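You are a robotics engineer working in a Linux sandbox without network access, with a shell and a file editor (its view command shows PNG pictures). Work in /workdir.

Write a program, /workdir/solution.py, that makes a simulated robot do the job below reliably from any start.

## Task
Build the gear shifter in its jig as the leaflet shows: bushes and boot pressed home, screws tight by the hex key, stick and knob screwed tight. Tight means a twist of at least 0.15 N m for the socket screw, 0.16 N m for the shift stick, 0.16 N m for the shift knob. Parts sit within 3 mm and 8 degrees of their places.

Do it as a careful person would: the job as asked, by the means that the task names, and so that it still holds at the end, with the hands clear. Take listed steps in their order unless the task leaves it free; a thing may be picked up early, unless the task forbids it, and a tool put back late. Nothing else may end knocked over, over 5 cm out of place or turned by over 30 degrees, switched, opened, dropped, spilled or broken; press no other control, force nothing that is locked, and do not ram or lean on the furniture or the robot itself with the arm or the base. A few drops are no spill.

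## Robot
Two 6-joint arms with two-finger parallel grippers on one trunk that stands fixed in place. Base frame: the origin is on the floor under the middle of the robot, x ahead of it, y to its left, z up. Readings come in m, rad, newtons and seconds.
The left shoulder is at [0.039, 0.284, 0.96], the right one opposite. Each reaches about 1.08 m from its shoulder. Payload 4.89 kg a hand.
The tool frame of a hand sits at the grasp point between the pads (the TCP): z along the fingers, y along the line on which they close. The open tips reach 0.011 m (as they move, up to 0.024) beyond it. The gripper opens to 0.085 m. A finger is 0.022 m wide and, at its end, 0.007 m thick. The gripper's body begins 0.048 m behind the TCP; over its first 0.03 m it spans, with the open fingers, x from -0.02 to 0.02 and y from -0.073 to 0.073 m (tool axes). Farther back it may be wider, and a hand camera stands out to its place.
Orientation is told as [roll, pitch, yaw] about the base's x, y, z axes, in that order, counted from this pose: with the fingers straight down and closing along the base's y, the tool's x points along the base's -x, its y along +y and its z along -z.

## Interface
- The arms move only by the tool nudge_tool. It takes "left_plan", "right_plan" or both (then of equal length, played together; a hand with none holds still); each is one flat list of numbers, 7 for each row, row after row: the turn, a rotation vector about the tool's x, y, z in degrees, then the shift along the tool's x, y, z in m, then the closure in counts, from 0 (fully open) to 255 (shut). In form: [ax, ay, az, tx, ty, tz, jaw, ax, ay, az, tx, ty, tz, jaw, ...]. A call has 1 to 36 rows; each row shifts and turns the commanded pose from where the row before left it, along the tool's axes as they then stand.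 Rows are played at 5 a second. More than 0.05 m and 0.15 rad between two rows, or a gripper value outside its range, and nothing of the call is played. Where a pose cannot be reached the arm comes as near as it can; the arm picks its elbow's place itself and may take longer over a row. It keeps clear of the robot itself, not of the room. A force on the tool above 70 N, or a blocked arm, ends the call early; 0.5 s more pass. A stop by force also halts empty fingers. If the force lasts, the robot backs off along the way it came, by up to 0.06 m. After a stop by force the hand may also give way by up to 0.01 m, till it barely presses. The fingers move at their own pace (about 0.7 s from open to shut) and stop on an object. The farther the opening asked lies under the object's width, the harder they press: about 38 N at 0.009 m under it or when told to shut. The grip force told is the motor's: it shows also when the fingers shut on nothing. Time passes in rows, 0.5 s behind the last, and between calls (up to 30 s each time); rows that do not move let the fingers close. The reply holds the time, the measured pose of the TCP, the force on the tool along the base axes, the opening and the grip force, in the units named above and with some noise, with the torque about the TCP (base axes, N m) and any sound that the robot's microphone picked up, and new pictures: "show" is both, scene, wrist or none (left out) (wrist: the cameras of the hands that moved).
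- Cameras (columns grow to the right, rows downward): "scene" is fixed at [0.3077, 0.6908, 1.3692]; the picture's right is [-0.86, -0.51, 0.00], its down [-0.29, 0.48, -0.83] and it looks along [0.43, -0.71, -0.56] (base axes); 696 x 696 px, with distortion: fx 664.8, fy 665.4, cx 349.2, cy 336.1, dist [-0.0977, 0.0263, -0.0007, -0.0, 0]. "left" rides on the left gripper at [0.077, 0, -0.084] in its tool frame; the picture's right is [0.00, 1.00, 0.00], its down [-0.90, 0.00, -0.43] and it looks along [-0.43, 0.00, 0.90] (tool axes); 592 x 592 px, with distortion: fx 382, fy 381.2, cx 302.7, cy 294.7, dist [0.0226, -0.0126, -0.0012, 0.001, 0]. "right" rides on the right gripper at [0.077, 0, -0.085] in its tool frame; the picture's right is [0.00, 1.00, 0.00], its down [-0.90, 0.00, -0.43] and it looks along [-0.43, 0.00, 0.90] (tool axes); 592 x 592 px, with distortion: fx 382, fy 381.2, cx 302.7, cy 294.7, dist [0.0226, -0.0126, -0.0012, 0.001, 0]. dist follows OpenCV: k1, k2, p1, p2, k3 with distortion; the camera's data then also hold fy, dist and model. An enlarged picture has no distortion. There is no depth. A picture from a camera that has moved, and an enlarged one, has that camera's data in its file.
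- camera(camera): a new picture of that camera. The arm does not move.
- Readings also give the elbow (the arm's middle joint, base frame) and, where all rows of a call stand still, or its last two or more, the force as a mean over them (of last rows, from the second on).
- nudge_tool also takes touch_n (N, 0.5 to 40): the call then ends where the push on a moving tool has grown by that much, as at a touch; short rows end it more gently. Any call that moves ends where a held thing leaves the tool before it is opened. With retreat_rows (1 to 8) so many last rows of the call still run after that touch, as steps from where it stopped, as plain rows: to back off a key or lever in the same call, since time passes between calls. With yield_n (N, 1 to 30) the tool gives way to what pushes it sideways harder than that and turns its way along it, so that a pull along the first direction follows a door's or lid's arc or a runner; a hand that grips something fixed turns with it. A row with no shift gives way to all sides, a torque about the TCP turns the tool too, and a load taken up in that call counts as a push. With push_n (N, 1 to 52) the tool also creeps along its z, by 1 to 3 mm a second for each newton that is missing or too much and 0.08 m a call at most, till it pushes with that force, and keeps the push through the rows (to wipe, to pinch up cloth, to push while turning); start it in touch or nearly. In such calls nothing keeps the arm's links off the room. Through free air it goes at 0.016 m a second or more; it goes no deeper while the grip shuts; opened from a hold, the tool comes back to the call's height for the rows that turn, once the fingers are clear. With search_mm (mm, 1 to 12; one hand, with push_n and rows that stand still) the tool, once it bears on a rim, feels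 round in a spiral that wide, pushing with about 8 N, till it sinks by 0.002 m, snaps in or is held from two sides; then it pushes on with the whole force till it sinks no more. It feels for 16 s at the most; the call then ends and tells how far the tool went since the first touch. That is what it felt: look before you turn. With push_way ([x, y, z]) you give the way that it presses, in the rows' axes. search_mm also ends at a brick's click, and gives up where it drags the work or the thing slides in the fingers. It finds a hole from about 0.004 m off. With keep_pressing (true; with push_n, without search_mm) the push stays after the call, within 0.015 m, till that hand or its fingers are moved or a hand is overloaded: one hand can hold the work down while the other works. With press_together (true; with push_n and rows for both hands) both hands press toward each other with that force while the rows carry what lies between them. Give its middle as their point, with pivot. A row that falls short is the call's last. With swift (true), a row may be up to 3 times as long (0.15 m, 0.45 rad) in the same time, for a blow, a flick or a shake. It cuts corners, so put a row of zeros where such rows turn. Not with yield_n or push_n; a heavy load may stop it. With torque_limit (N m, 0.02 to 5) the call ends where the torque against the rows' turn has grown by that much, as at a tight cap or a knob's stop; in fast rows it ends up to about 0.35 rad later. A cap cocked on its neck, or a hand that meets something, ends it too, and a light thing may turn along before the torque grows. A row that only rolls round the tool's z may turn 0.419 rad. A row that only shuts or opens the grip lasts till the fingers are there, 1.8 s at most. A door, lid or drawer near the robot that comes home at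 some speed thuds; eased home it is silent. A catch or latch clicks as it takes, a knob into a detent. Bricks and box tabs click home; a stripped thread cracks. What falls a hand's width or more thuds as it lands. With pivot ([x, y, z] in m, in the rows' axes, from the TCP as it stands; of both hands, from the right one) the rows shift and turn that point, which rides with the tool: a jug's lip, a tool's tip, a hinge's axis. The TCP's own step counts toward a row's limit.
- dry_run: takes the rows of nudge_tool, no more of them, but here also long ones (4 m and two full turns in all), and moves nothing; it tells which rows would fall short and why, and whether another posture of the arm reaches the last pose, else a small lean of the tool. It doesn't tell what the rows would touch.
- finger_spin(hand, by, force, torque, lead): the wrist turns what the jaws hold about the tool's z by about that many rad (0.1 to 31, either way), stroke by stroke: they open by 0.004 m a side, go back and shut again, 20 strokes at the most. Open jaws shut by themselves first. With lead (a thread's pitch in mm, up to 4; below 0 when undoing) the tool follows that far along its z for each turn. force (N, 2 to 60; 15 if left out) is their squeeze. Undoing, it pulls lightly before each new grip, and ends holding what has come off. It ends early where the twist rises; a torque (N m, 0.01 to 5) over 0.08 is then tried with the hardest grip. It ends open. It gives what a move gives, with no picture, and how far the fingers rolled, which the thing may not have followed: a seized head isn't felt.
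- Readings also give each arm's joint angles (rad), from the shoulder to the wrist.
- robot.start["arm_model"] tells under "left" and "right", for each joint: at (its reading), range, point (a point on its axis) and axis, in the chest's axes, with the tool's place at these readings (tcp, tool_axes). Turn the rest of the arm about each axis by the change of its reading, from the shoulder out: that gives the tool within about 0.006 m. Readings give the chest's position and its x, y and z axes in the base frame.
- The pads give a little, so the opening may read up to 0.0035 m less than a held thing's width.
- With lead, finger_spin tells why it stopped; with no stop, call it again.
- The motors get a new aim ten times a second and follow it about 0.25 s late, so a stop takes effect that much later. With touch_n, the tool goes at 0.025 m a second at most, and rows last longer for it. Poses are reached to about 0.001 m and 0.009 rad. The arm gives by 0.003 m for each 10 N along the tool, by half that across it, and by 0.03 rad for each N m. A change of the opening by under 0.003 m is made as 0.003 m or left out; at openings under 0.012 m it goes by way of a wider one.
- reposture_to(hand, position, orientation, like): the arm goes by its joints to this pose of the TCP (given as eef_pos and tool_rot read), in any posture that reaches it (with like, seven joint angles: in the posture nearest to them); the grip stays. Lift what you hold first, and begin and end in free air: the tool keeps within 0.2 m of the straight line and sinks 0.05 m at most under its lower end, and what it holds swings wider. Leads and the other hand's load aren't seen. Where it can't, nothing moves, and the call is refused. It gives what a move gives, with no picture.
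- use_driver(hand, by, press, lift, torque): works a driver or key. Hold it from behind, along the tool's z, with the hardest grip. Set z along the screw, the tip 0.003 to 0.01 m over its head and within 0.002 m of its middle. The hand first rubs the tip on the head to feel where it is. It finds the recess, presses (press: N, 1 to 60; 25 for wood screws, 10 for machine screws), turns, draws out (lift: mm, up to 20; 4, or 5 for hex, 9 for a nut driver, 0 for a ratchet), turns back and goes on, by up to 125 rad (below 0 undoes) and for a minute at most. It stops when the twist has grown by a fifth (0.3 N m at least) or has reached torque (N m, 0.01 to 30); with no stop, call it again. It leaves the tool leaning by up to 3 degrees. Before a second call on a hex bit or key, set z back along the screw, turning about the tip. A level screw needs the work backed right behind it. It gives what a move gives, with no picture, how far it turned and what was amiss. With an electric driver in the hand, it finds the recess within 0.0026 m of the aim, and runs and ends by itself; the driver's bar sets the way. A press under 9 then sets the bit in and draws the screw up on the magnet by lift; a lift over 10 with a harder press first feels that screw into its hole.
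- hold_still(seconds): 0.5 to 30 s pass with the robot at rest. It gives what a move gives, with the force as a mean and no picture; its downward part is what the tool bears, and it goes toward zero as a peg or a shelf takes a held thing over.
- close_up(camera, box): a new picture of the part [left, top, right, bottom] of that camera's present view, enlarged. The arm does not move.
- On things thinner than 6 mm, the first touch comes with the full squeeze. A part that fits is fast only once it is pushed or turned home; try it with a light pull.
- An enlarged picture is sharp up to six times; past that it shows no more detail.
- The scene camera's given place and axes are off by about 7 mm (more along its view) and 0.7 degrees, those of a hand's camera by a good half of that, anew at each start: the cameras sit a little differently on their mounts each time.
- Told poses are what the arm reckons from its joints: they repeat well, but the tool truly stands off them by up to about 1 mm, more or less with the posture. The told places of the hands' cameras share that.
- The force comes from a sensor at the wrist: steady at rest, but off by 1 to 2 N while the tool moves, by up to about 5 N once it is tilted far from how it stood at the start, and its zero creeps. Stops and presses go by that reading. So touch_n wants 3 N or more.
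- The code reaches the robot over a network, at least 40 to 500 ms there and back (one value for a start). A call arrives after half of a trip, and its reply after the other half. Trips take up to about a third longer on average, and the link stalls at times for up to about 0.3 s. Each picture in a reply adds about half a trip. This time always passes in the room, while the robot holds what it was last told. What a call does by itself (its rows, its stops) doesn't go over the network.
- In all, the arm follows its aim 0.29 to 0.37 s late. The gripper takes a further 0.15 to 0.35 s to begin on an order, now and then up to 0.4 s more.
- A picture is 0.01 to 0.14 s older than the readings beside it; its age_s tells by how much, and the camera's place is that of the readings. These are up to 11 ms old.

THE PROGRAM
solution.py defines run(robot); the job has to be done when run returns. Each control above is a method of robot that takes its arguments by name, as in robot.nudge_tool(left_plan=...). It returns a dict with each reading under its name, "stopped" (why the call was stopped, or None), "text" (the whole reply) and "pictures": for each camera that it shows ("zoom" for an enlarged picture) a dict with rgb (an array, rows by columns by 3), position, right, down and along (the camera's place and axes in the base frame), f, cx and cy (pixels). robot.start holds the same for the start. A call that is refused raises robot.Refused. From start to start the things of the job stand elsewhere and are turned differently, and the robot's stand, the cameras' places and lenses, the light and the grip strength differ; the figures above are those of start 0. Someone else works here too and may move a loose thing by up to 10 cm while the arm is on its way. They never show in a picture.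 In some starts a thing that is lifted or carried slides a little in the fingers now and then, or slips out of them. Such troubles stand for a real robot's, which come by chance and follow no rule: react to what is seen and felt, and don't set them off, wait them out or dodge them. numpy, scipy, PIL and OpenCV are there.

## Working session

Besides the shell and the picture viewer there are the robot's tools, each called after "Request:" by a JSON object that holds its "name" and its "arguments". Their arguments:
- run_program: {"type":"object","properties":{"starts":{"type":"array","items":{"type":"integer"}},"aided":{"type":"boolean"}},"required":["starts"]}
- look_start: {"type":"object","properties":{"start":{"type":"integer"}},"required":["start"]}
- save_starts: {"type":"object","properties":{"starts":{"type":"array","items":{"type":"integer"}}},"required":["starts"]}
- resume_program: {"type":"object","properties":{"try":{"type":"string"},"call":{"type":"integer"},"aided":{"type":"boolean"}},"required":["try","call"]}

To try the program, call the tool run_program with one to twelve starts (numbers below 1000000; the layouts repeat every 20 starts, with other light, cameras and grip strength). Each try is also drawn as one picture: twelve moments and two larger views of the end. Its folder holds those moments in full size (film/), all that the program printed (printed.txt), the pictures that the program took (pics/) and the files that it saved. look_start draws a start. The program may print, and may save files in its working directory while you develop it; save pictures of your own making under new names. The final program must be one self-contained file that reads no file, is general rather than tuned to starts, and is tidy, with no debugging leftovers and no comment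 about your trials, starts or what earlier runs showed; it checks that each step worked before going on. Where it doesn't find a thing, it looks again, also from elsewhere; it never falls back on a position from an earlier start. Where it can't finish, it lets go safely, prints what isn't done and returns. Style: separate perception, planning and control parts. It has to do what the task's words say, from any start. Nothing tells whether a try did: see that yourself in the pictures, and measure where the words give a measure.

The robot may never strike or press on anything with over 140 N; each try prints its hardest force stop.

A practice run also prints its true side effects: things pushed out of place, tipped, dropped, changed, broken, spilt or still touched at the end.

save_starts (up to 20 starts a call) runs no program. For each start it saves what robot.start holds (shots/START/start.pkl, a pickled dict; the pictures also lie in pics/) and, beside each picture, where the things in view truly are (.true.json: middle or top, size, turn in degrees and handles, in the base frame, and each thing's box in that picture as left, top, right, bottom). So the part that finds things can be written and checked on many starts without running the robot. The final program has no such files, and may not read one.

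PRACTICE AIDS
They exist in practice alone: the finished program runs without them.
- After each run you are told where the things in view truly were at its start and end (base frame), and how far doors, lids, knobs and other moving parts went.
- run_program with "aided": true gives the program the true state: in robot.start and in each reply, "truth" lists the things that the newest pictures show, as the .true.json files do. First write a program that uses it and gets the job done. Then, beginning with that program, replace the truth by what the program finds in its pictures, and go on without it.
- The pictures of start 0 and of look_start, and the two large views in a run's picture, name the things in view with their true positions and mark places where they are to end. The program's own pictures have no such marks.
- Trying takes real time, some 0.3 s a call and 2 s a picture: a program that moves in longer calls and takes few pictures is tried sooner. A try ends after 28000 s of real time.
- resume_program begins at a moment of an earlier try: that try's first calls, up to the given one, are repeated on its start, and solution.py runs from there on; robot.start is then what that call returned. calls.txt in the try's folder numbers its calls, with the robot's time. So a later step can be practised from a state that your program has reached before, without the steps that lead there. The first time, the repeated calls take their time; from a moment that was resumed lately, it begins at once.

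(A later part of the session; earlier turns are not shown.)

```bash
cd /workdir; sed -n 270,500p src/40_planning.py
```

```text
    return None


def plan_set_down(side, thing, hold, grip, others):
    """The poses on a free spot that suit a held thing best."""
    def cost(goals):
        return Relief(others, goals[0][:3, 3]).costs(side, goals @ inverse(hold), grip.skin(3.5), RELAY_RISE).min()

    tilts = {0, thing.shape.lying_tilt or 0}
    return min((bench_poses(thing, spot, tilt) for tilt in tilts for spot in free_spots(others)), key=cost)


def between(side, start, end, shares):
    """Poses on the way between two, turned so that the last joint stays within its range."""
    angles = []
    for pose in (start, end):
        roll, pitch, yaw = tool_angles(pose)
        _, wrist_turn, heading, _ = posture(side, pose)
        guess = heading - wrist_turn
        angles.append(np.array([roll, pitch, guess + wrap(yaw - guess)]))
    return [tool_pose(start[:3, 3] + share * (end[:3, 3] - start[:3, 3]), angles[0] + share * (angles[1] - angles[0]))
            for share in shares]


def leg(side, start, end, step, turn_step):
    """The rows' poses for a move that starts and ends gently."""
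    half = between(side, start, end, (0.5,))[0]
    angle = sum(np.linalg.norm(turn_vector(pose[:3, :3].T @ half[:3, :3])) for pose in (start, end))
    count = max(np.linalg.norm(end[:3, 3] - start[:3, 3]) / step, angle / turn_step)
    if count < 0.02:
        return []
    paces = np.ones(int(np.ceil(count)) + 1)
    paces[[0, -1]] = 0.5
    return between(side, start, end, np.cumsum(paces) / paces.sum())


def within_reach(side, pose):
    """The pose, drawn in towards the shoulder as far as the arm needs it."""
    for _ in range(4):
        stretch, _, heading, _ = posture(side, pose)
        excess = max(stretch - LONGEST_STRETCH - 4 * MM, 0)
        pose = shifted(pose, -excess * np.array([np.cos(heading), np.sin(heading), 0]))
    return pose


def plan_route(side, start, end, skin, others, step=0.04):
    """Poses that lead straight up, across above everything, and straight down to the end."""
    relief = Relief(others, (0.8, 0), 0.75, 4 * MM)
    for margin in (16 * MM, 8 * MM, 4 * MM):
        for extra in np.arange(0, 0.3, 0.015):
            height = max(start[2, 3], end[2, 3]) + extra
            up, over = (shifted(pose, (height - pose[2, 3]) * UP) for pose in (start, end))
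            legs = (start, up), (up, over), (over, end)
            probes = np.array([within_reach(side, pose) for ends in legs for pose in leg(side, *ends, 0.012, 0.06)] + [end])
            astray = probes[[min(np.abs(pose - shifted(base, (pose[2, 3] - base[2, 3]) * UP))[:3].max()
                                 for base in (start, end)) > 1.5 * MM for pose in probes]]
            if relief.clears(astray, skin, margin).all() and relief.clears_wrist(side, astray).all():
                return [within_reach(side, pose) for ends in legs for pose in leg(side, *ends, step, 0.13)]
    raise Trouble("there is no free way for the arm")


def sidestep(pose, skin, others):
    """The nearest pose at this height from which the way straight up is free."""
    poses = np.array([pose] + [shifted(pose, way) for radius in (4, 8, 12, 16, 20) for way in ring_points(radius * MM, 0, 16)])
    relief = Relief(others, pose[:3, 3])
    for margin in (4 * MM, 2.5 * MM, 1 * MM):
        free = relief.clears(poses, skin, margin)
        if free.any():
            return poses[free.argmax()]
    return pose


def viewpoints(side, point, distance, others, count, slant=0.0):
    """Tool poses, as unlike each other as may be, from which the hand's camera sees a point.

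    slant is the least angle between the line of sight and the vertical.
    """
    sight = np.array([-np.sin(16 * DEG), 0, np.cos(16 * DEG)])
    heading = posture(side, tool_pose(point, (0, 0, 0))).heading
    poses = np.array([tool_pose((0, 0, 0), (0, pitch * DEG, heading + yaw * DEG))
                      for pitch in range(-36, 37, 12) for yaw in range(-150, 151, 25)])
    poses[:, :3, 3] = point - poses[:, :3, :3] @ (CAMERA_MOUNT[:3, 3] + distance * sight)
    relief, costs = Relief(others, point, 0.5, 4 * MM), posture_cost(side, poses)
    free = relief.clears(poses, gripper_skin(85), 16 * MM) & relief.clears_wrist(side, poses)
    free &= np.isfinite(costs) & (-poses[:, 2, :3] @ sight <= np.cos(slant))
    for thing in others:
        if not thing.shape.holds(apply(inverse(thing.pose), [point]), 1 * MM):
            costs += 20 * screened((poses @ CAMERA_MOUNT)[:, :3, 3], point, thing.pose, thing.shape.solids, 0)
    poses, costs = poses[free], costs[free]
    chosen = [costs.argmin()] if len(poses) else []
    while 0 < len(chosen) < min(count, len(poses)):
        sights = poses[:, :3, :3] @ CAMERA_MOUNT[:3, 2]
        unlike = np.min([np.linalg.norm(sights - sights[i], axis=1)
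                         + 0.3 * np.linalg.norm(poses[:, :3, 1] - poses[i, :3, 1], axis=1) for i in chosen], axis=0)
        chosen.append((unlike - 0.05 * costs).argmax())
    return sorted(poses[chosen], key=lambda pose: posture(side, pose).wrist_turn)


class Stroke(NamedTuple):
    """A clockwise turn about a vertical axis: the tool's pose at its start, and its angle."""
    cost: float
    start: np.ndarray
    angle: float


def plan_stroke(side, tool, point, skin, relief, angles):
    """The best stroke for a tool that stands to the vertical through the point as it does in this pose.

    Far from the shoulder the tool has to lean, and only part of the full circle is within reach.
    """
    poses = np.array([turned_about(tool, point, -UP * angle) for angle in np.arange(0, 360, 10) * DEG])
    costs, best = relief.costs(side, poses, skin, KEY_HOVER), Stroke(np.inf, tool, 0.0)
    for angle in angles:
        worst = np.max([np.roll(costs, -i) for i in range(angle // 10 + 1)], axis=0) + 400 / angle
        if worst.min() < best.cost:
            best = Stroke(worst.min(), poses[worst.argmin()], angle * DEG)
    return best


def key_turns(pose, half_turn_cost=0.0):
    """The poses into which the key may be turned in its hole, and their costs."""
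    angles, costs = zip(*((skew + 180 * half, abs(skew) / 8 + half * half_turn_cost) for half in (0, 1) for skew in KEY_SKEWS))
    return np.array([pose @ upright((0, 0, 0), angle * DEG) for angle in angles]), np.array(costs)


def plan_key_grasp(key, screws, others, sides=tuple(SHOULDERS)):
    """The way to hold the key that suits the holder and all the screws best, or None.

    The camera has to be on the side from which it sees the key's tip past the handle. The fingers
    may come askew, as they turn the key in its hole when they shut.
    """
    best, grip = None, KEY_GRIP
    at_key, at_screws = Relief(others, key.middle), Relief(others, screws[0].middle)
    heads, (starts, skews) = [screw.top for screw in screws], key_turns(key.pose)
    for side, (cost, grasp) in itertools.product(sides, grasps(key.shape, grip)):
        costs = at_key.costs(side, starts @ grasp, grip.skin(12), lift_for(key)) + skews
        if grasp[2, 0] < -np.sin(10 * DEG) and np.isfinite(costs.min()):
            strokes = [plan_stroke(side, upright(head) @ grasp, head, grip.skin(0), at_screws, KEY_STROKES) for head in heads]
            cost += costs.min() + np.mean([stroke.cost for stroke in strokes])
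            if cost < (best.cost if best else np.inf):
                best = Transfer(cost, side, grip, starts[costs.argmin()] @ grasp, 12)
    return best


class Twirl(NamedTuple):
    """A way to turn a thing by hand: the hand, the grip, the fingers' gap in mm, and the stroke."""
    cost: float
    side: str
    grip: Grip
    gap: float
    stroke: Stroke


def plan_twirl(thing, sinking, others):
    """The best way to turn a thing down its thread, with room for the hand when it has sunk by so much; or None."""
    grip, relief, pose = TWIRL_GRIPS[thing.kind], Relief(others, thing.middle), shifted(thing.pose, -sinking * UP)
    plans = []
    for side, gap, (cost, grasp) in itertools.product(SHOULDERS, (5, 3.5), grasps(thing.shape, grip)):
        if grasp[2, 0] < 0.01 or thing.kind == "screw":
            stroke = plan_stroke(side, pose @ grasp, thing.middle, grip.skin(gap), relief, HAND_STROKES)
            stroke = stroke._replace(start=shifted(stroke.start, sinking * UP))
            plans.append(Twirl(stroke.cost + cost + 0.8 * (gap < 5), side, grip, gap, stroke))
    best = min(plans, key=lambda plan: plan.cost)
    return best if np.isfinite(best.cost) else None


def room_to_turn(side, tool, point, skin, others, widest=90 * DEG):
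    """How far a tool can go on clockwise about the vertical through a point."""
    angles = np.arange(0, widest + DEG, 10 * DEG)
    costs = Relief(others, point).costs(side, np.array([turned_about(tool, point, -UP * a) for a in angles[1:]]), skin)
    return angles[np.isinf(np.append(costs, np.inf)).argmax()]


def press_poses(point, opening):
    """Tool poses that have the lowest edges of the fingertips on a point."""
    poses = np.array([tool_pose((0, 0, 0), (0, pitch * DEG, yaw * DEG))
                      for pitch in range(-42, 43, 6) for yaw in range(0, 360, 15)])
    edges = np.outer(np.sign(-poses[:, 2, 0].round(6)), (PAD_HALF_WIDTH, 0, 0)) + fingertip(opening) * UP
    poses[:, :3, 3] = point - np.einsum("nij,nj->ni", poses[:, :3, :3], edges)
    return poses


def plan_press(side, point, opening, others):
    """The best tool pose in which to press on a point, or None."""
    poses = press_poses(point, opening)
    costs = Relief(others, point).costs(side, poses, gripper_skin(round(opening / MM)), 30 * MM)
    return poses[costs.argmin()] if np.isfinite(costs.min()) else None


class Shove(NamedTuple):
    """A way to push a thing along with the shut fingertips: the hand, its pose behind the thing, and the shift."""
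    cost: float
    side: str
    start: np.ndarray
    way: np.ndarray


def plan_shove(thing, others):
    """The best way to push a hemmed-in thing into the open, or None."""
    relief, with_it = Relief(others, thing.middle, 0.45), Relief([thing, *others], thing.middle)
    body, skin, best = apply(thing.pose, thing.shape.body), gripper_skin(0), None
    for angle in np.arctan2(thing.pose[1, 2], thing.pose[0, 2]) + np.arange(0, 360, 22.5) * DEG:
        way = upright((0, 0, 0), angle)[:3, 0]
        along = (body - thing.middle) @ way
        rear = body[along < along.min() + 5 * MM]
        spot = thing.middle + way * (along.min() - 14 * MM)
        poses = press_poses(np.array([*spot[:2], max(rear[:, 2].min() + 2 * MM, rear[:, 2].mean() - 6 * MM)]), 0.0)
        for side in SHOULDERS:
            costs = with_it.costs(side, poses, skin, 30 * MM)
            starts, costs = poses[costs.argsort()[:30]], np.sort(costs)[:30]
            for length in np.arange(10, 160, 10) * MM:
                there, pushed = relief.costs(side, make_pose(length * way) @ starts, skin, 30 * MM), body + (length - 5 * MM) * way
                costs = np.maximum(costs, there)
                if np.isinf(costs.min()) or relief.gaps(pushed, -2 * MM).min() < min(relief.gaps(body, -2 * MM).min(), 0) - 2 * MM:
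                    break
                cramped = sum(relief.gaps(pushed, room * MM).min() < -2 * MM for room in (8, 16, 24, 32))
                totals = 0.3 * costs + there + 3 * cramped + 25 * length
                if length > 25 * MM and totals.min() < (best.cost if best else np.inf):
                    best = Shove(totals.min(), side, starts[totals.argmin()], length * way)
    return best


def centred(grip, hold):
    """A thing's pose in the tool frame once the pads have drawn it to their middle and squared it."""
    axis = np.array([0, np.sign(hold[1, 2]), 0]) if grip.by_ends else unit(hold[:3, 2] * (1, 0, 1))
    side = unit(np.cross(axis, hold[:3, 0])) if grip.round else np.array([0, np.sign(hold[1, 1]), 0])
    middle = np.mean(grip.band) * MM * UP
    axes = np.column_stack([np.cross(side, axis), side, axis])
    return make_pose(apply(hold, middle) * (1, 0, 1) - axes @ middle, axes)
```

```bash
cd /workdir; cat src/50_control.py
```

```text
# ======================================================================================
# Control
# ======================================================================================

JAW_OPENINGS = np.array([0, 8.3, 18.4, 35.2, 52.5, 68.5, 85.1]) * MM
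JAW_COUNTS = (255, 230, 200, 150, 100, 50, 0)
SQUEEZE = 12 * MM
GIVE_PER_NEWTON = 0.4 * MM
GIVE_PER_TORQUE = 0.03
TURN_STEP = 7.5 * DEG
STRAIN_STEP = 4 * DEG
EASY_TWIST = 0.08
PARKING = {"left": (0.42, 0.46, 1.08), "right": (0.42, -0.46, 1.08)}


class Lost(Trouble):
    """A thing is not where it was thought to be."""

    def __init__(self, thing, how):
        super().__init__(f"the {thing.kind} {how}")
        self.thing = thing


def capped(vector, length):
    return vector * min(1.0, length / max(np.linalg.norm(vector), 1e-12))


def arc(pose, point, angle):
    """The rows' poses for a clockwise turn about the vertical through a point."""
    count = int(np.ceil(abs(angle) / TURN_STEP - 1e-6))
    return [turned_about(pose, point, -UP * part) for part in np.linspace(0, angle, count + 1)[1:]]


def rows_to(start, end):
    """The rows that lead from one pose to the next: one, unless the step is too long for that."""
    step = inverse(start) @ end
    angle, shift = turn_vector(step[:3, :3]), step[:3, 3]
    count = int(max(np.linalg.norm(angle) / 0.145, np.linalg.norm(shift) / 0.048)) + 1
    return [[*(angle / count / DEG), *(shift / count @ turn(angle * done / count))] for done in range(count)]


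class Zero:
    """What a wrist's sensor reads in free air. That creeps, and changes with the way the tool points."""

    def __init__(self):
        self.samples = [(None, -UP, np.zeros(6))] * 2

    def note(self, load, axis, wrench):
        self.samples.append((load, axis, wrench))

    def at(self, axis):
        loads, axes, wrenches = map(np.array, zip(*self.samples))
        alike = loads[1:] == loads[:-1]
        steps, changes = np.diff(axes, axis=0)[alike], np.diff(wrenches, axis=0)[alike]
        slopes = np.linalg.solve(steps.T @ steps + 0.01 * np.eye(3), steps.T @ changes)
        return (wrenches + (axis - axes) @ slopes)[-1 - alike[-1]:].mean(0)


class Arm:
    """One arm with its gripper and camera. Poses are in the frame in which its camera's place is told."""

    def __init__(self, robot, side, bench):
        self.robot, self.side, self.bench, self.partner = robot, side, bench, None
        self.shift, self.twist, self.optics = np.zeros(3), np.eye(3), Optics()
        self.lead = np.eye(4)    # from the measured pose to the commanded one
        self.zero = Zero()
        self.snaps = 0           # how many snaps were heard while it worked
        self.asked, self.load, self.grip, self.hold = FULL_OPENING, None, None, None
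        self.note(robot.start)
        self.lens = {key: robot.start["pictures"][side][key] for key in ("f", "cx", "cy")}
        self.picture_size = len(robot.start["pictures"][side]["rgb"])
        self.view_of(robot.start["pictures"][side])

    # ---- What it knows

    def note(self, reply):
        self.told = tool_pose(reply[self.side + "_eef_pos"], reply[self.side + "_tool_rot"])
        force = reply.get(self.side + "_mean force", reply[self.side + "_contact_force"])
        self.wrench = np.append(force, reply[self.side + "_wrist_torque"])
        self.force, self.torque = np.split(self.wrench - self.zero.at(self.told[:3, 2]), 2)
        self.opening, self.stopped = float(reply[self.side + "_opening"]), reply.get("stopped")
        self.snaps += "heard: snap" in (reply.get("text") or "")
        self.carry_load()

    def note_lead(self, aim, pushed):
        """Rows count from the commanded pose, off which friction and loads keep the tool."""
        if pushed:
            aim = shifted(aim, (self.pose[2, 3] - aim[2, 3] - GIVE_PER_NEWTON * self.force[2]) * UP)
        lead = np.eye(4) if self.stopped else inverse(self.pose) @ aim
        farthest = 0.7 * MM + GIVE_PER_NEWTON * max(np.linalg.norm(self.force) - 1.5, 0)
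        widest = 0.006 + GIVE_PER_TORQUE * np.linalg.norm(self.torque)
        self.lead = make_pose(capped(0.8 * lead[:3, 3], farthest), turn(capped(0.8 * turn_vector(lead[:3, :3]), widest)))

    def note_zero(self):
        """To be called where the hand rests in free air."""
        self.zero.note(self.load, self.told[:3, 2], self.wrench)

    def carry_load(self):
        if self.load is not None:
            self.load.pose = self.pose @ self.hold

    def check_load(self):
        if self.load is not None and self.opening < (self.grip.width - self.grip.give) * MM:
            thing, self.load = self.load, None
            raise Lost(thing, "slipped out of the fingers")

    @property
    def pose(self):
        return make_pose(self.told[:3, 3] + self.shift, self.twist @ self.told[:3, :3])

    @property
    def aim(self):
        return self.pose @ self.lead

    def holding(self, pose):
        """The tool's pose that has the held thing at this pose."""
        return pose @ inverse(self.hold)

    def skin(self):
        """Points all over the hand and what it holds."""
        skin = gripper_skin(round(max(self.opening, self.asked) / MM))
        return skin if self.load is None else np.vstack([skin, apply(self.hold, self.load.shape.corners)])

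    def twist_about(self, point):
        """The torque with which the hand turns something clockwise about the vertical through a point."""
        return (self.torque + np.cross(self.pose[:3, 3] - point, self.force))[2]

    # ---- Its camera

    def view_of(self, picture):
        view = View(picture, self.optics, self.opening)
        self.shift, self.twist = view.tool[:3, 3] - self.told[:3, 3], view.tool[:3, :3] @ self.told[:3, :3].T
        self.carry_load()
        return view

    def look(self):
        return self.view_of(self.robot.camera(camera=self.side)["pictures"][self.side])

    def close_up(self, points):
        """An enlarged picture that takes in these points."""
        local = apply(inverse(self.pose @ CAMERA_MOUNT @ self.optics.correction), points)
        pixels = self.lens["f"] * local[:, :2] / np.maximum(local[:, 2:], 0.01) + (self.lens["cx"], self.lens["cy"])
        low, high = (np.clip(bound, 0, self.picture_size) for bound in (pixels.min(0), pixels.max(0)))
        size = int(np.clip((high - low).max(), 100, self.picture_size))
        left, top = np.clip((low + high - size) / 2, 0, self.picture_size - size).astype(int).tolist()
        reply = self.robot.close_up(camera=self.side, box=[left, top, left + size, top + size])
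        return self.view_of(reply["pictures"]["zoom"])

    # ---- Its moves

    def send(self, rows, **options):
        jaw = round(np.interp(self.asked, JAW_OPENINGS, JAW_COUNTS))
        plan = [float(number) for row in rows for number in (*row, jaw)]
        try:
            self.note(self.robot.nudge_tool(**{self.side + "_plan": plan}, **options))
        except self.robot.Refused as refusal:
            raise Trouble(f"a move of the {self.side} arm was refused: {refusal}") from refusal

    def play(self, poses, rest=0, **options):
        """Moves through the poses, then stands for so many rows. Tells whether nothing stopped it."""
        rows, aim = [], self.aim
        for pose in poses:
            rows += rows_to(aim, pose)
            aim = pose
        rows += [np.zeros(6)] * max(rest, not rows)
        if "push_n" in options:
            reading = options["push_n"] + self.zero.at(self.told[:3, 2])[2]
            options.update(push_n=float(np.clip(reading, 1, 52)), push_way=(-self.pose[2, :3]).tolist())
        for first in range(0, len(rows), 36):
            self.send(rows[first:first + 36], **options)
            if self.stopped:
                break
        self.note_lead(aim, "push_n" in options)
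        self.check_load()
        return not self.stopped

    def slide(self, pose, step=0.01, **options):
        """Goes straight to a pose."""
        return self.play(leg(self.side, self.pose, pose, step, 0.1), **options)

    def rise(self, height, step=8 * MM):
        self.persevere(lambda goal: self.slide(goal, step), shifted(self.pose, height * UP))

    def feel_to(self, pose, step=3 * MM, force=8):
        """Goes gently towards a pose. Tells whether it touched something on the way."""
        return not self.slide(pose, step, touch_n=float(force))

    def push(self, force, rows=8):
        self.play([], rest=rows, push_n=force)

    def steer(self, point):
        """Brings the foot of the held thing right over a point; friction in the joints leaves it beside it."""
        for _ in range(3):
            miss = (point - self.load.pose[:3, 3]) * (1, 1, 0)
            if np.linalg.norm(miss) < 0.5 * MM:
                break
            self.play([shifted(self.aim, 0.8 * miss)], rest=1)

    def swing(self, point, angle, **options):
        """Turns clockwise about the vertical through a point. Tells whether nothing stopped it."""
        return self.play(arc(self.pose, point, angle), **options)

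    def wind(self, point, angle, push, torque):
        """Turns a thing clockwise about the vertical through a point: briskly while that is easy, else in
        small steps until the twist has reached the torque. Returns the angle turned and the highest twist.
        """
        first, turned, highest, twists = yaw_of(self.pose), 0.0, 0.0, [0.0] * 3
        for _ in range(int(angle / STRAIN_STEP) + 5):
            if len(twists) > 2 and max(twists[-2:]) < EASY_TWIST:
                self.swing(point, angle - turned, push_n=push, torque_limit=0.15)
                twists = []
            else:
                self.play(arc(self.aim, point, STRAIN_STEP), rest=3)
            twists.append(self.twist_about(point))
            highest = max(highest, sum(twists[-2:]) / 2)
            turned = (first - yaw_of(self.pose) + 10 * DEG) % (2 * np.pi) - 10 * DEG
            room = angle - turned + (-STRAIN_STEP if twists[-1] < EASY_TWIST else STRAIN_STEP)
            if highest >= torque or room < 0 or len(twists) > 12:
                break
        return turned, highest

    def unwind(self, point):
        """Turns back until the twist is off."""
        for _ in range(4):
            twist = self.twist_about(point)
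            if abs(twist) < 0.04:
                break
            self.play(arc(self.aim, point, -0.1 * twist - np.sign(twist) * DEG), rest=2)

    def draw_out(self, point, depth):
        """Lifts a key out of its socket at a point; one that sticks would lift the work with it, so it is eased.

        Returns the twist that is still read when it is free, which tells by how much the last readings were off.
        """
        clear = self.pose[2, 3] + depth
        for wiggle in np.array([-2, 4, -6, 8, -4]) * DEG:
            self.unwind(point)
            if not self.feel_to(shifted(self.aim, (clear - self.aim[2, 3]) * UP), 1.2 * MM, 5 + max(self.force[2], 0)):
                error = self.twist_about(point)
                self.note_zero()
                return error
            self.play(arc(shifted(self.pose, -1.5 * MM * UP), point, wiggle), rest=2)
        raise Trouble("the key sticks in a screw")

    def persevere(self, move, goal):
        """Does a free move. It stops where something that lay between the fingers leaves them; then it goes on."""
        for _ in range(3):
            if move(goal):
                return
            if "left the tool" not in self.stopped:
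                break
            self.play([], rest=3)
        raise Trouble(f"the {self.side} arm was stopped on its way")

    def go_over(self, pose, rest=0):
        def move(goal):
            step = 0.04 if self.load is None else 0.03
            return self.play(plan_route(self.side, self.pose, goal, self.skin(), self.bench.obstacles(self.load), step), rest)

        self.persevere(move, pose)
        if rest >= 2:
            self.note_zero()

    def travel(self, pose, rest=2):
        """Goes to a pose over the things on the bench, with the other arm out of the way."""
        self.partner.park()
        self.go_over(pose, rest)

    @property
    def parked(self):
        return np.linalg.norm(self.pose[:3, 3] - PARKING[self.side]) < 0.02

    def park(self):
        if not self.parked:
            self.go_over(tool_pose(PARKING[self.side], (0, 0, 0)))

    # ---- Its fingers

    def move_jaws(self, opening):
        self.asked = float(np.clip(opening, 0, FULL_OPENING))
        self.play([], rest=2)

    def pinch(self, grip):
        """Shuts the fingers. Tells whether they met something of the grip's width."""
        self.move_jaws(grip.width * MM - SQUEEZE)
        return -grip.give < self.opening / MM - grip.width < 2

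    def seize(self, thing, grip):
        """Takes hold of a thing. Tells whether the fingers met it as they should."""
        if not self.pinch(grip):
            return False
        self.load, self.grip, self.hold = thing, grip, centred(grip, inverse(self.pose) @ thing.pose)
        self.carry_load()
        return True

    def release(self, gap=4 * MM):
        self.load = None
        self.move_jaws(self.opening + 2 * gap)
```

```bash
cd /workdir; sed -n 1,400p src/60_job.py
```

```text
# ======================================================================================
# The job
# ======================================================================================


class Step(NamedTuple):
    """Where a thing belongs, in its carrier's axes, and how far above that it begins to enter."""
    kind: str
    seat: np.ndarray
    entry: float
    slide: float = 0.0    # it is let go so far up, and slides the rest of the way down the lever

    @property
    def tolerance(self):
        """How far above its seat it may seem to be when it is in."""
        return 2 * SEAT_TOLERANCE if self.kind in ("boot", "knob") else SEAT_TOLERANCE

    @property
    def rise(self):
        return self.entry - self.slide + HOVER

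    def goals(self, carrier):
        return turned_goals(shifted(carrier.pose @ self.seat, self.slide * UP), SHAPES[self.kind].period or 10 * DEG)


def leaflet_step(kind, z, entry, places=((0, 0),), slide=0):
    """The steps for the parts of a kind, from the places of their feet in the jig's axes, in mm."""
    return [Step(kind, upright(np.array([x, y, z]) * MM), entry * MM, slide * MM) for x, y in places]


STEPS = (leaflet_step("pin", -10, 10, PIN_PLACES) + leaflet_step("bush", -32.5, 11, BUSH_PLACES)
         + leaflet_step("cup", -5, 5) + leaflet_step("lever", -21.4, 31) + leaflet_step("cap", 10, 70)
         + leaflet_step("ring", 24.5, 55, slide=19) + leaflet_step("collar", 0, 80) + leaflet_step("plate", 31, 49)
         + leaflet_step("screw", 0, 39, SCREW_PLACES)
         + leaflet_step("boot", 39, 41) + leaflet_step("stick", 73.3, 7) + leaflet_step("knob", 147.5, 5))
KEY_RETURN = Step("key", upright(np.array(dict(HOLDER_STOCK)["key"]) * MM), 30 * MM)


class Thread(NamedTuple):
    """A thread's pitch, how far it runs, the twist that makes it tight, and the twist that is aimed at."""
    pitch: float
    travel: float
    needed: float
    torque: float

    @property
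    def sure(self):
        """A twist that is more than is needed, for all the sensor's noise."""
        return (self.needed + self.torque) / 2

    def angle(self, length):
        return 2 * np.pi * length / self.pitch

    def left(self, thing, seat):
        """How far a thing that began at this seat has yet to go."""
        return thing.local[2, 3] - seat[2, 3] + self.travel

    def run_down(self, thing, seat, angle):
        """Notes that a thing was turned on by an angle."""
        thing.local = shifted(thing.local, -min(self.pitch * angle / (2 * np.pi), self.left(thing, seat)) * UP)


THREADS = {"screw": Thread(1.25 * MM, 5.4 * MM, 0.15, 0.33), "stick": Thread(1.5 * MM, 6 * MM, 0.16, 0.24),
           "knob": Thread(1.5 * MM, 9 * MM, 0.16, 0.42)}
SOCKET_DEPTH = 4.5 * MM
WALL_X = 1.08
SURVEY_PLACES = (("left", 0.76, 0.10), ("left", 0.76, 0.36), ("right", 0.76, -0.38), ("right", 0.76, -0.12))
OVERVIEW_SHIFTS = ((0, 0), (-0.05, 0.07), (0.05, -0.07))
SURE_SCORE = 0.45
LEAST_SCORE = 0.2
SEEN_SUPPORT = 0.35
HOVER = 7 * MM
SEAT_TOLERANCE = 1.5 * MM
ATTEMPTS = 5
KEY_TOUCH = 3.5
KEY_PUSH = 4
KEY_PLAY = 3 * DEG
KEY_SHARE = 0.7 * MM    # the last stretch of a screw's thread, which is left to the key


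def box_round(thing, margin):
    corners = apply(thing.pose, thing.shape.corners)
    return box_corners(*zip(corners.min(0) - (margin, margin, 0), corners.max(0) + (margin, margin, 0)))


class Bench:
    """What is known of the things on the bench."""

    def __init__(self):
        self.things, self.missing, self.jig, self.holder = [], [], None, None
        self.keep_outs = [Thing("wall", upright((WALL_X, 0, BENCH_HEIGHT)))]

    def others(self, *without):
        return [thing for top in self.things for thing in top.family() if thing not in without]

    def obstacles(self, *without):
        return self.others(*without) + self.keep_outs

    def fixtures(self):
        """What stays on the bench to the end."""
        return [thing for thing in self.things if thing.kind not in GRIPS] + self.keep_outs

    def spare(self, kind):
        """A thing of this kind that is not built in yet; one that lies about comes first."""
        things = [thing for thing in self.others() if thing.kind == kind and thing.carrier is not self.jig]
        return min(things, key=lambda thing: thing.carrier is not None, default=None)

    def loose(self):
        """The things of the job that lie about."""
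        return [thing for thing in self.things if thing.kind in GRIPS]

    def seated(self, step, carrier):
        """The thing that is in the seat of this step, or None."""
        return next((thing for thing in carrier.riders if thing.kind == step.kind
                     and np.linalg.norm(thing.local[:2, 3] - step.seat[:2, 3]) < 8 * MM), None)

    def seat_under(self, thing):
        """The free seat right under a thing, as (step, carrier), or None."""
        seats = [(Step(kind, upright(np.array(place) * MM), 0), self.holder) for kind, place in HOLDER_STOCK]
        return next(((step, carrier) for step, carrier in seats + [(step, self.jig) for step in STEPS]
                     if step.kind == thing.kind and not self.seated(step, carrier)
                     and np.linalg.norm((carrier.pose @ step.seat - thing.pose)[:2, 3]) < 10 * MM), None)

    def lose(self, thing):
        self.forget(thing)
        if thing not in self.missing:
            self.missing.append(thing)

    def forget(self, thing):
        thing.ride_on(None)
        if thing in self.things:
            self.things.remove(thing)

    def enter(self, thing, carrier=None):
        """Notes that a thing is on this carrier, or by itself."""
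        self.forget(thing)
        thing.ride_on(carrier)
        if carrier is None:
            self.things.append(thing)


class Eyes:
    """Moves the hands' cameras to where they see what is asked for."""

    def __init__(self, arms, bench):
        self.arms, self.bench = arms, bench
        self.shifts = itertools.cycle(OVERVIEW_SHIFTS)
        self.first_views, self.first_shift, self.first_places = [], None, {}

    def overview(self, shift=None):
        """Pictures of the whole bench from above; each time from other places, unless their shift is given."""
        views, shift = [], shift or next(self.shifts)
        for side, *place in SURVEY_PLACES:
            arm = self.arms[side]
            arm.asked = FULL_OPENING
            arm.travel(within_reach(side, tool_pose((*np.add(place, shift), 1.12), (0, 2 * DEG, 0))), rest=1)
            views.append(arm.look())
        return views

    def survey(self):
        """Finds everything on the bench, and how the cameras sit on their mounts."""
        bench = self.bench
        bench.things, bench.keep_outs[1:] = [], [Thing("clutter", upright((0.9, 0, BENCH_HEIGHT)))]
        self.first_shift = next(self.shifts)
        views = self.first_views = self.overview(self.first_shift)
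        near_edge = detect_near_edge(views)
        for arm in self.arms.values():
            arm.optics.near_edge = near_edge
        bench.things += filter(None, [detect_leaflet(views)])
        bench.jig = self.pick_out("jig", views)
        bench.holder = self.pick_out("holder", views)
        for side in ("right", "left"):
            self.calibrate(self.arms[side])
        bench.forget(bench.holder)
        bench.holder = self.pick_out("holder", views)
        doubtful = []
        for kind in LOOSE_KINDS:
            finds = detect(views, kind, bench.others())
            if finds and finds[0][0] > SURE_SCORE and kind != "lever":
                bench.enter(finds[0][1])
            else:
                doubtful.append(kind)
        for kind in doubtful:
            if not (self.find(kind, views) or self.find(kind, self.overview())):
                raise Trouble(f"the {kind} can't be found")
        del bench.keep_outs[1:]
        self.first_places = {thing: thing.middle for thing in bench.others() if thing.kind != "leaflet"}

    def pick_out(self, kind, views):
        """Finds one of the big things in the overview."""
        finds = detect(views, kind, self.bench.others())
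        if not finds or finds[0][0] < SEEN_SUPPORT:
            raise Trouble(f"the {kind} can't be found")
        self.bench.enter(finds[0][1])
        return finds[0][1]

    def calibrate(self, arm):
        """Finds how a hand's camera sits on its mount, from pictures of the jig from several sides."""
        jig, views = self.bench.jig, []
        for pose in viewpoints(arm.side, jig.pose[:3, 3], 0.22, self.bench.obstacles(), 5):
            arm.travel(pose)
            views.append(arm.close_up(apply(jig.pose, box_corners((-85, 85), (-45, 45), (-22, 0)) * MM)))
        arm.optics.correction = calibrated(views, jig, self.bench.others())
        arm.optics.jig_pose = jig.pose

    def arm_for(self, point):
        """The arm that has a point nearer, or the one that is out anyway if it makes little difference."""
        def effort(arm):
            return np.linalg.norm(point - SHOULDERS[arm.side]) + 0.15 * np.linalg.norm(point - arm.pose[:3, 3])

        return min(self.arms.values(), key=effort)

    def views_round(self, point, distance, count, box=None, slant=0.0):
        """Pictures of a place from several sides, one after the other; enlarged to a box if one is given."""
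        arm = self.arm_for(point)
        arm.asked = FULL_OPENING
        for pose in viewpoints(arm.side, point, distance, self.bench.obstacles(), count, slant):
            arm.travel(pose)
            yield arm.look() if box is None else arm.close_up(box)

    def find(self, kind, views, earlier=None):
        """Searches these views for a thing that may rest in any way. Tells whether it was found.

        With earlier views from the same places, it is sought only where something has changed.
        """
        known, paint, tried = self.bench.others(), SHAPES[kind].paint, []
        moved = [thing for thing in known if np.linalg.norm(thing.middle - self.first_places.get(thing, 0)) > 4 * MM]

        def candidates():
            if earlier:
                masks = [foreign(view, moved, paint) & changed(view, before) for view, before in zip(views, earlier)]
            else:
                yield from detect(views, kind, known)[:1]
                masks = [foreign(view, known, paint) for view in views]
            yield from detect_fallen(views, masks, kind, known)

        for score, thing in candidates():
            if score > (0.5 if earlier else 1) * LEAST_SCORE and len(tried) < 4 and all(
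                    np.linalg.norm(thing.middle - place) > 20 * MM for place in tried):
                tried.append(thing.middle)
                if self.inspect(thing):
                    return True
        return False

    def inspect(self, thing):
        """Looks at what seems to be a thing from several sides. Notes it and returns True if it is one."""
        self.bench.enter(thing)
        slant = 45 * DEG if thing.kind == "lever" and tilt_of(thing.pose) < 20 * DEG else 0.0
        reach = np.linalg.norm(thing.shape.corners - thing.shape.middle, axis=1).max() + 15 * MM
        box = thing.middle + box_corners((-reach, reach), (-reach, reach), (0,))
        views = list(self.views_round(thing.middle, 0.22, 3, np.vstack([box, box_round(thing, 0)]), slant))
        if not views or fit_resting(views, thing, self.bench.others()) < SEEN_SUPPORT:
            self.bench.forget(thing)
        return thing in self.bench.things

    def finds_seated(self, thing, step, carrier):
        """Looks whether a thing is in a seat. If so, notes that and returns True."""
        thing.pose = carrier.pose @ step.seat
        self.bench.enter(thing, carrier)
        heights, travel = [], THREADS[thing.kind].travel if thing.kind in THREADS and carrier is self.bench.jig else 0.0
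        for view in self.views_round(thing.middle, 0.22, 2, box_round(thing, 40 * MM)):
            self.refit(view, carrier)
            heights.append(self.height_over(view, thing, 10 * MM, -travel))
        if heights and max(heights) <= step.tolerance:
            thing.pose = shifted(thing.pose, min(np.mean(heights), 0) * UP)
            return True
        self.bench.forget(thing)
        return False

    def search_for(self, thing):
        """Finds a missing thing: in the seat that it was over, near its last place, or anywhere on the bench."""
        bench, seat = self.bench, self.bench.seat_under(thing)
        views = list(self.views_round(thing.middle * (1, 1, 0) + BENCH_HEIGHT * UP, 0.32, 2))
        if views and seat and seat[1] is bench.holder and match_outline(views[0], bench.holder, 5 * MM)[0] < LEAST_SCORE:
            home_in(views[0], bench.holder, 0.11, 30 * DEG)
        if not (seat and self.finds_seated(thing, *seat)
                or self.find(thing.kind, self.overview(self.first_shift), self.first_views)
                or self.find(thing.kind, views) or self.find(thing.kind, self.overview())):
            raise Trouble(f"the {thing.kind} can't be found")
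        bench.missing.remove(thing)

    def take_stock(self):
        """Looks whether the loose things are still where they were."""
        views = self.overview()
        for thing in self.bench.loose():
            if likeness(views, [view.on_bench for view in views], thing, self.bench.others()) < LEAST_SCORE:
                self.bench.lose(thing)

    def sight(self, arm, thing):
        """Takes a close look at a thing from where the hand is. Tells whether it is there."""
        others, known = self.bench.others(), thing.pose
        view = arm.close_up(box_round(thing, 30 * MM if thing.carrier else 15 * MM))
        if thing.carrier:
            home_in(view, thing.carrier, 8 * MM, 1.5 * DEG, others)
            refine([view], thing.carrier, (3, 3, 0.3, 0.05, 0.05, 1), others)
            home_in(view, thing, 2 * MM, 5 * DEG, others)
            return refine([view], thing, STOCK_SLACK, others) > SEEN_SUPPORT
        if thing.kind == "lever":
            search(view, thing, [known], 3 * MM, others)
            support = refine([view], thing, (2, 2, 0.3, 0.05, 0.05, 0.5), others)
        else:
            home_in(view, thing, 12 * MM, 6 * DEG, others)
            support = refine([view], thing, RESTING_SLACK, others)
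        if support < SEEN_SUPPORT:
            thing.pose = known
        return support >= SEEN_SUPPORT

    def refit(self, view, carrier):
        """Corrects the pose of the jig or the holder for the small errors of the arm in its present posture."""
        if carrier is self.bench.jig:
            carrier.pose = view.optics.jig_pose
        level = upright((*carrier.pose[:2, 3], BENCH_HEIGHT - carrier.shape.corners[:, 2].min()), yaw_of(carrier.pose))
        refine([view], carrier, (1, 1, 0.4, 0.1, 0.1, 0.3), self.bench.others(), expected=level)

    def sight_load(self, arm, carrier, point):
        """Looks how the held thing sits in the fingers, and where the carrier is that it is to go into."""
        thing, others = arm.load, self.bench.others()
        surroundings = point + box_corners((-30, 30), (-30, 30), (0,)) * MM
        view = arm.close_up(np.vstack([surroundings, box_round(thing, 5 * MM)]))
        fit_in_hand(view, thing, arm.pose, others)
        arm.hold = inverse(arm.pose) @ thing.pose
        if carrier:
            self.refit(view, carrier)

    def sight_key(self, arm, target):
        """Looks where the tip of the held key is, and where the hole in the top of the target is."""
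        key, others = arm.load, self.bench.others()
        view = arm.close_up(np.vstack([target.top + box_corners((-15, 15), (-15, 15), (-12, 0)) * MM, apply(key.pose, 30 * MM * UP)]))
        if fit_key_tip(view, key, others) > SEEN_SUPPORT:
            arm.hold = inverse(arm.pose) @ key.pose
        arm.carry_load()
        search(view, target, [target.pose], 3 * MM, others)
        refine([view], target, (0.5, 0.5, 0.01, 0.01, 0.01, 0.01), others)

    def height_over(self, view, thing, highest, lowest=0.0):
        """How far above its supposed pose a view shows a thing; infinite if it doesn't show it there."""
        height, score = fit_height(view, thing, lowest, highest, self.bench.others())
        return height if score > LEAST_SCORE else np.inf


class Builder:
    """Does the steps of the leaflet, checks each, and does over what went wrong."""

    def __init__(self, robot):
        self.bench = Bench()
        self.arms = {side: Arm(robot, side, self.bench) for side in SHOULDERS}
        self.arms["left"].partner, self.arms["right"].partner = self.arms["right"], self.arms["left"]
        self.eyes = Eyes(self.arms, self.bench)
        self.undone = []

    def build(self):
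        """Does the whole job; what it didn't get to stays in undone."""
        ways = {"bush": self.press_home, "screw": self.run_in, "boot": self.press_home,
                "stick": self.screw_on, "knob": self.screw_on}
        tasks = [("finding the parts", self.eyes.survey), ("laying out the parts", self.prepare)]
        screws = [step for step in STEPS if step.kind == "screw"]
        for step in STEPS:
            if step.kind == "boot":
                tasks += [("tightening a screw", functools.partial(self.tighten, screws[i:])) for i in range(len(screws))]
                tasks.append(("putting the key back", self.stow_key))
            tasks.append((f"fitting the {step.kind}", functools.partial(ways.get(step.kind, self.mount), step)))
        self.undone = [name for name, _ in tasks]
        for _, task in tasks:
            self.persist(task)
            self.undone.pop(0)

    def persist(self, task):
        """Does a task. Where it goes wrong, puts things in order and takes it up again."""
        for attempt in range(ATTEMPTS):
            try:
                if attempt:
                    self.recover(thorough=attempt > 1)
                return task()
            except Trouble as trouble:
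                print(f"{self.undone[0]}: {trouble}")
                if isinstance(trouble, Lost):
                    self.bench.lose(trouble.thing)
        raise Trouble("it goes wrong again and again")

    def recover(self, thorough):
        self.free_hands()
        if thorough and self.bench.loose():
            self.eyes.take_stock()
        while self.bench.missing:
            self.eyes.search_for(self.bench.missing[0])

    def free_hands(self):
        """Draws the hands back, and puts down what they hold."""
        for arm in self.arms.values():
            if not arm.parked:
                arm.rise(40 * MM)
            if arm.load is not None and arm.grip == KEY_GRIP:
                self.return_key(arm)
            if arm.load is not None:
                self.set_down(arm, plan_set_down(arm.side, arm.load, arm.hold, arm.grip, self.bench.obstacles(arm.load)))

    def leave(self):
        """Ends with empty hands, clear of the bench."""
        for action in [self.free_hands] * bool(self.undone) + [arm.park for arm in self.arms.values()]:
            try:
```

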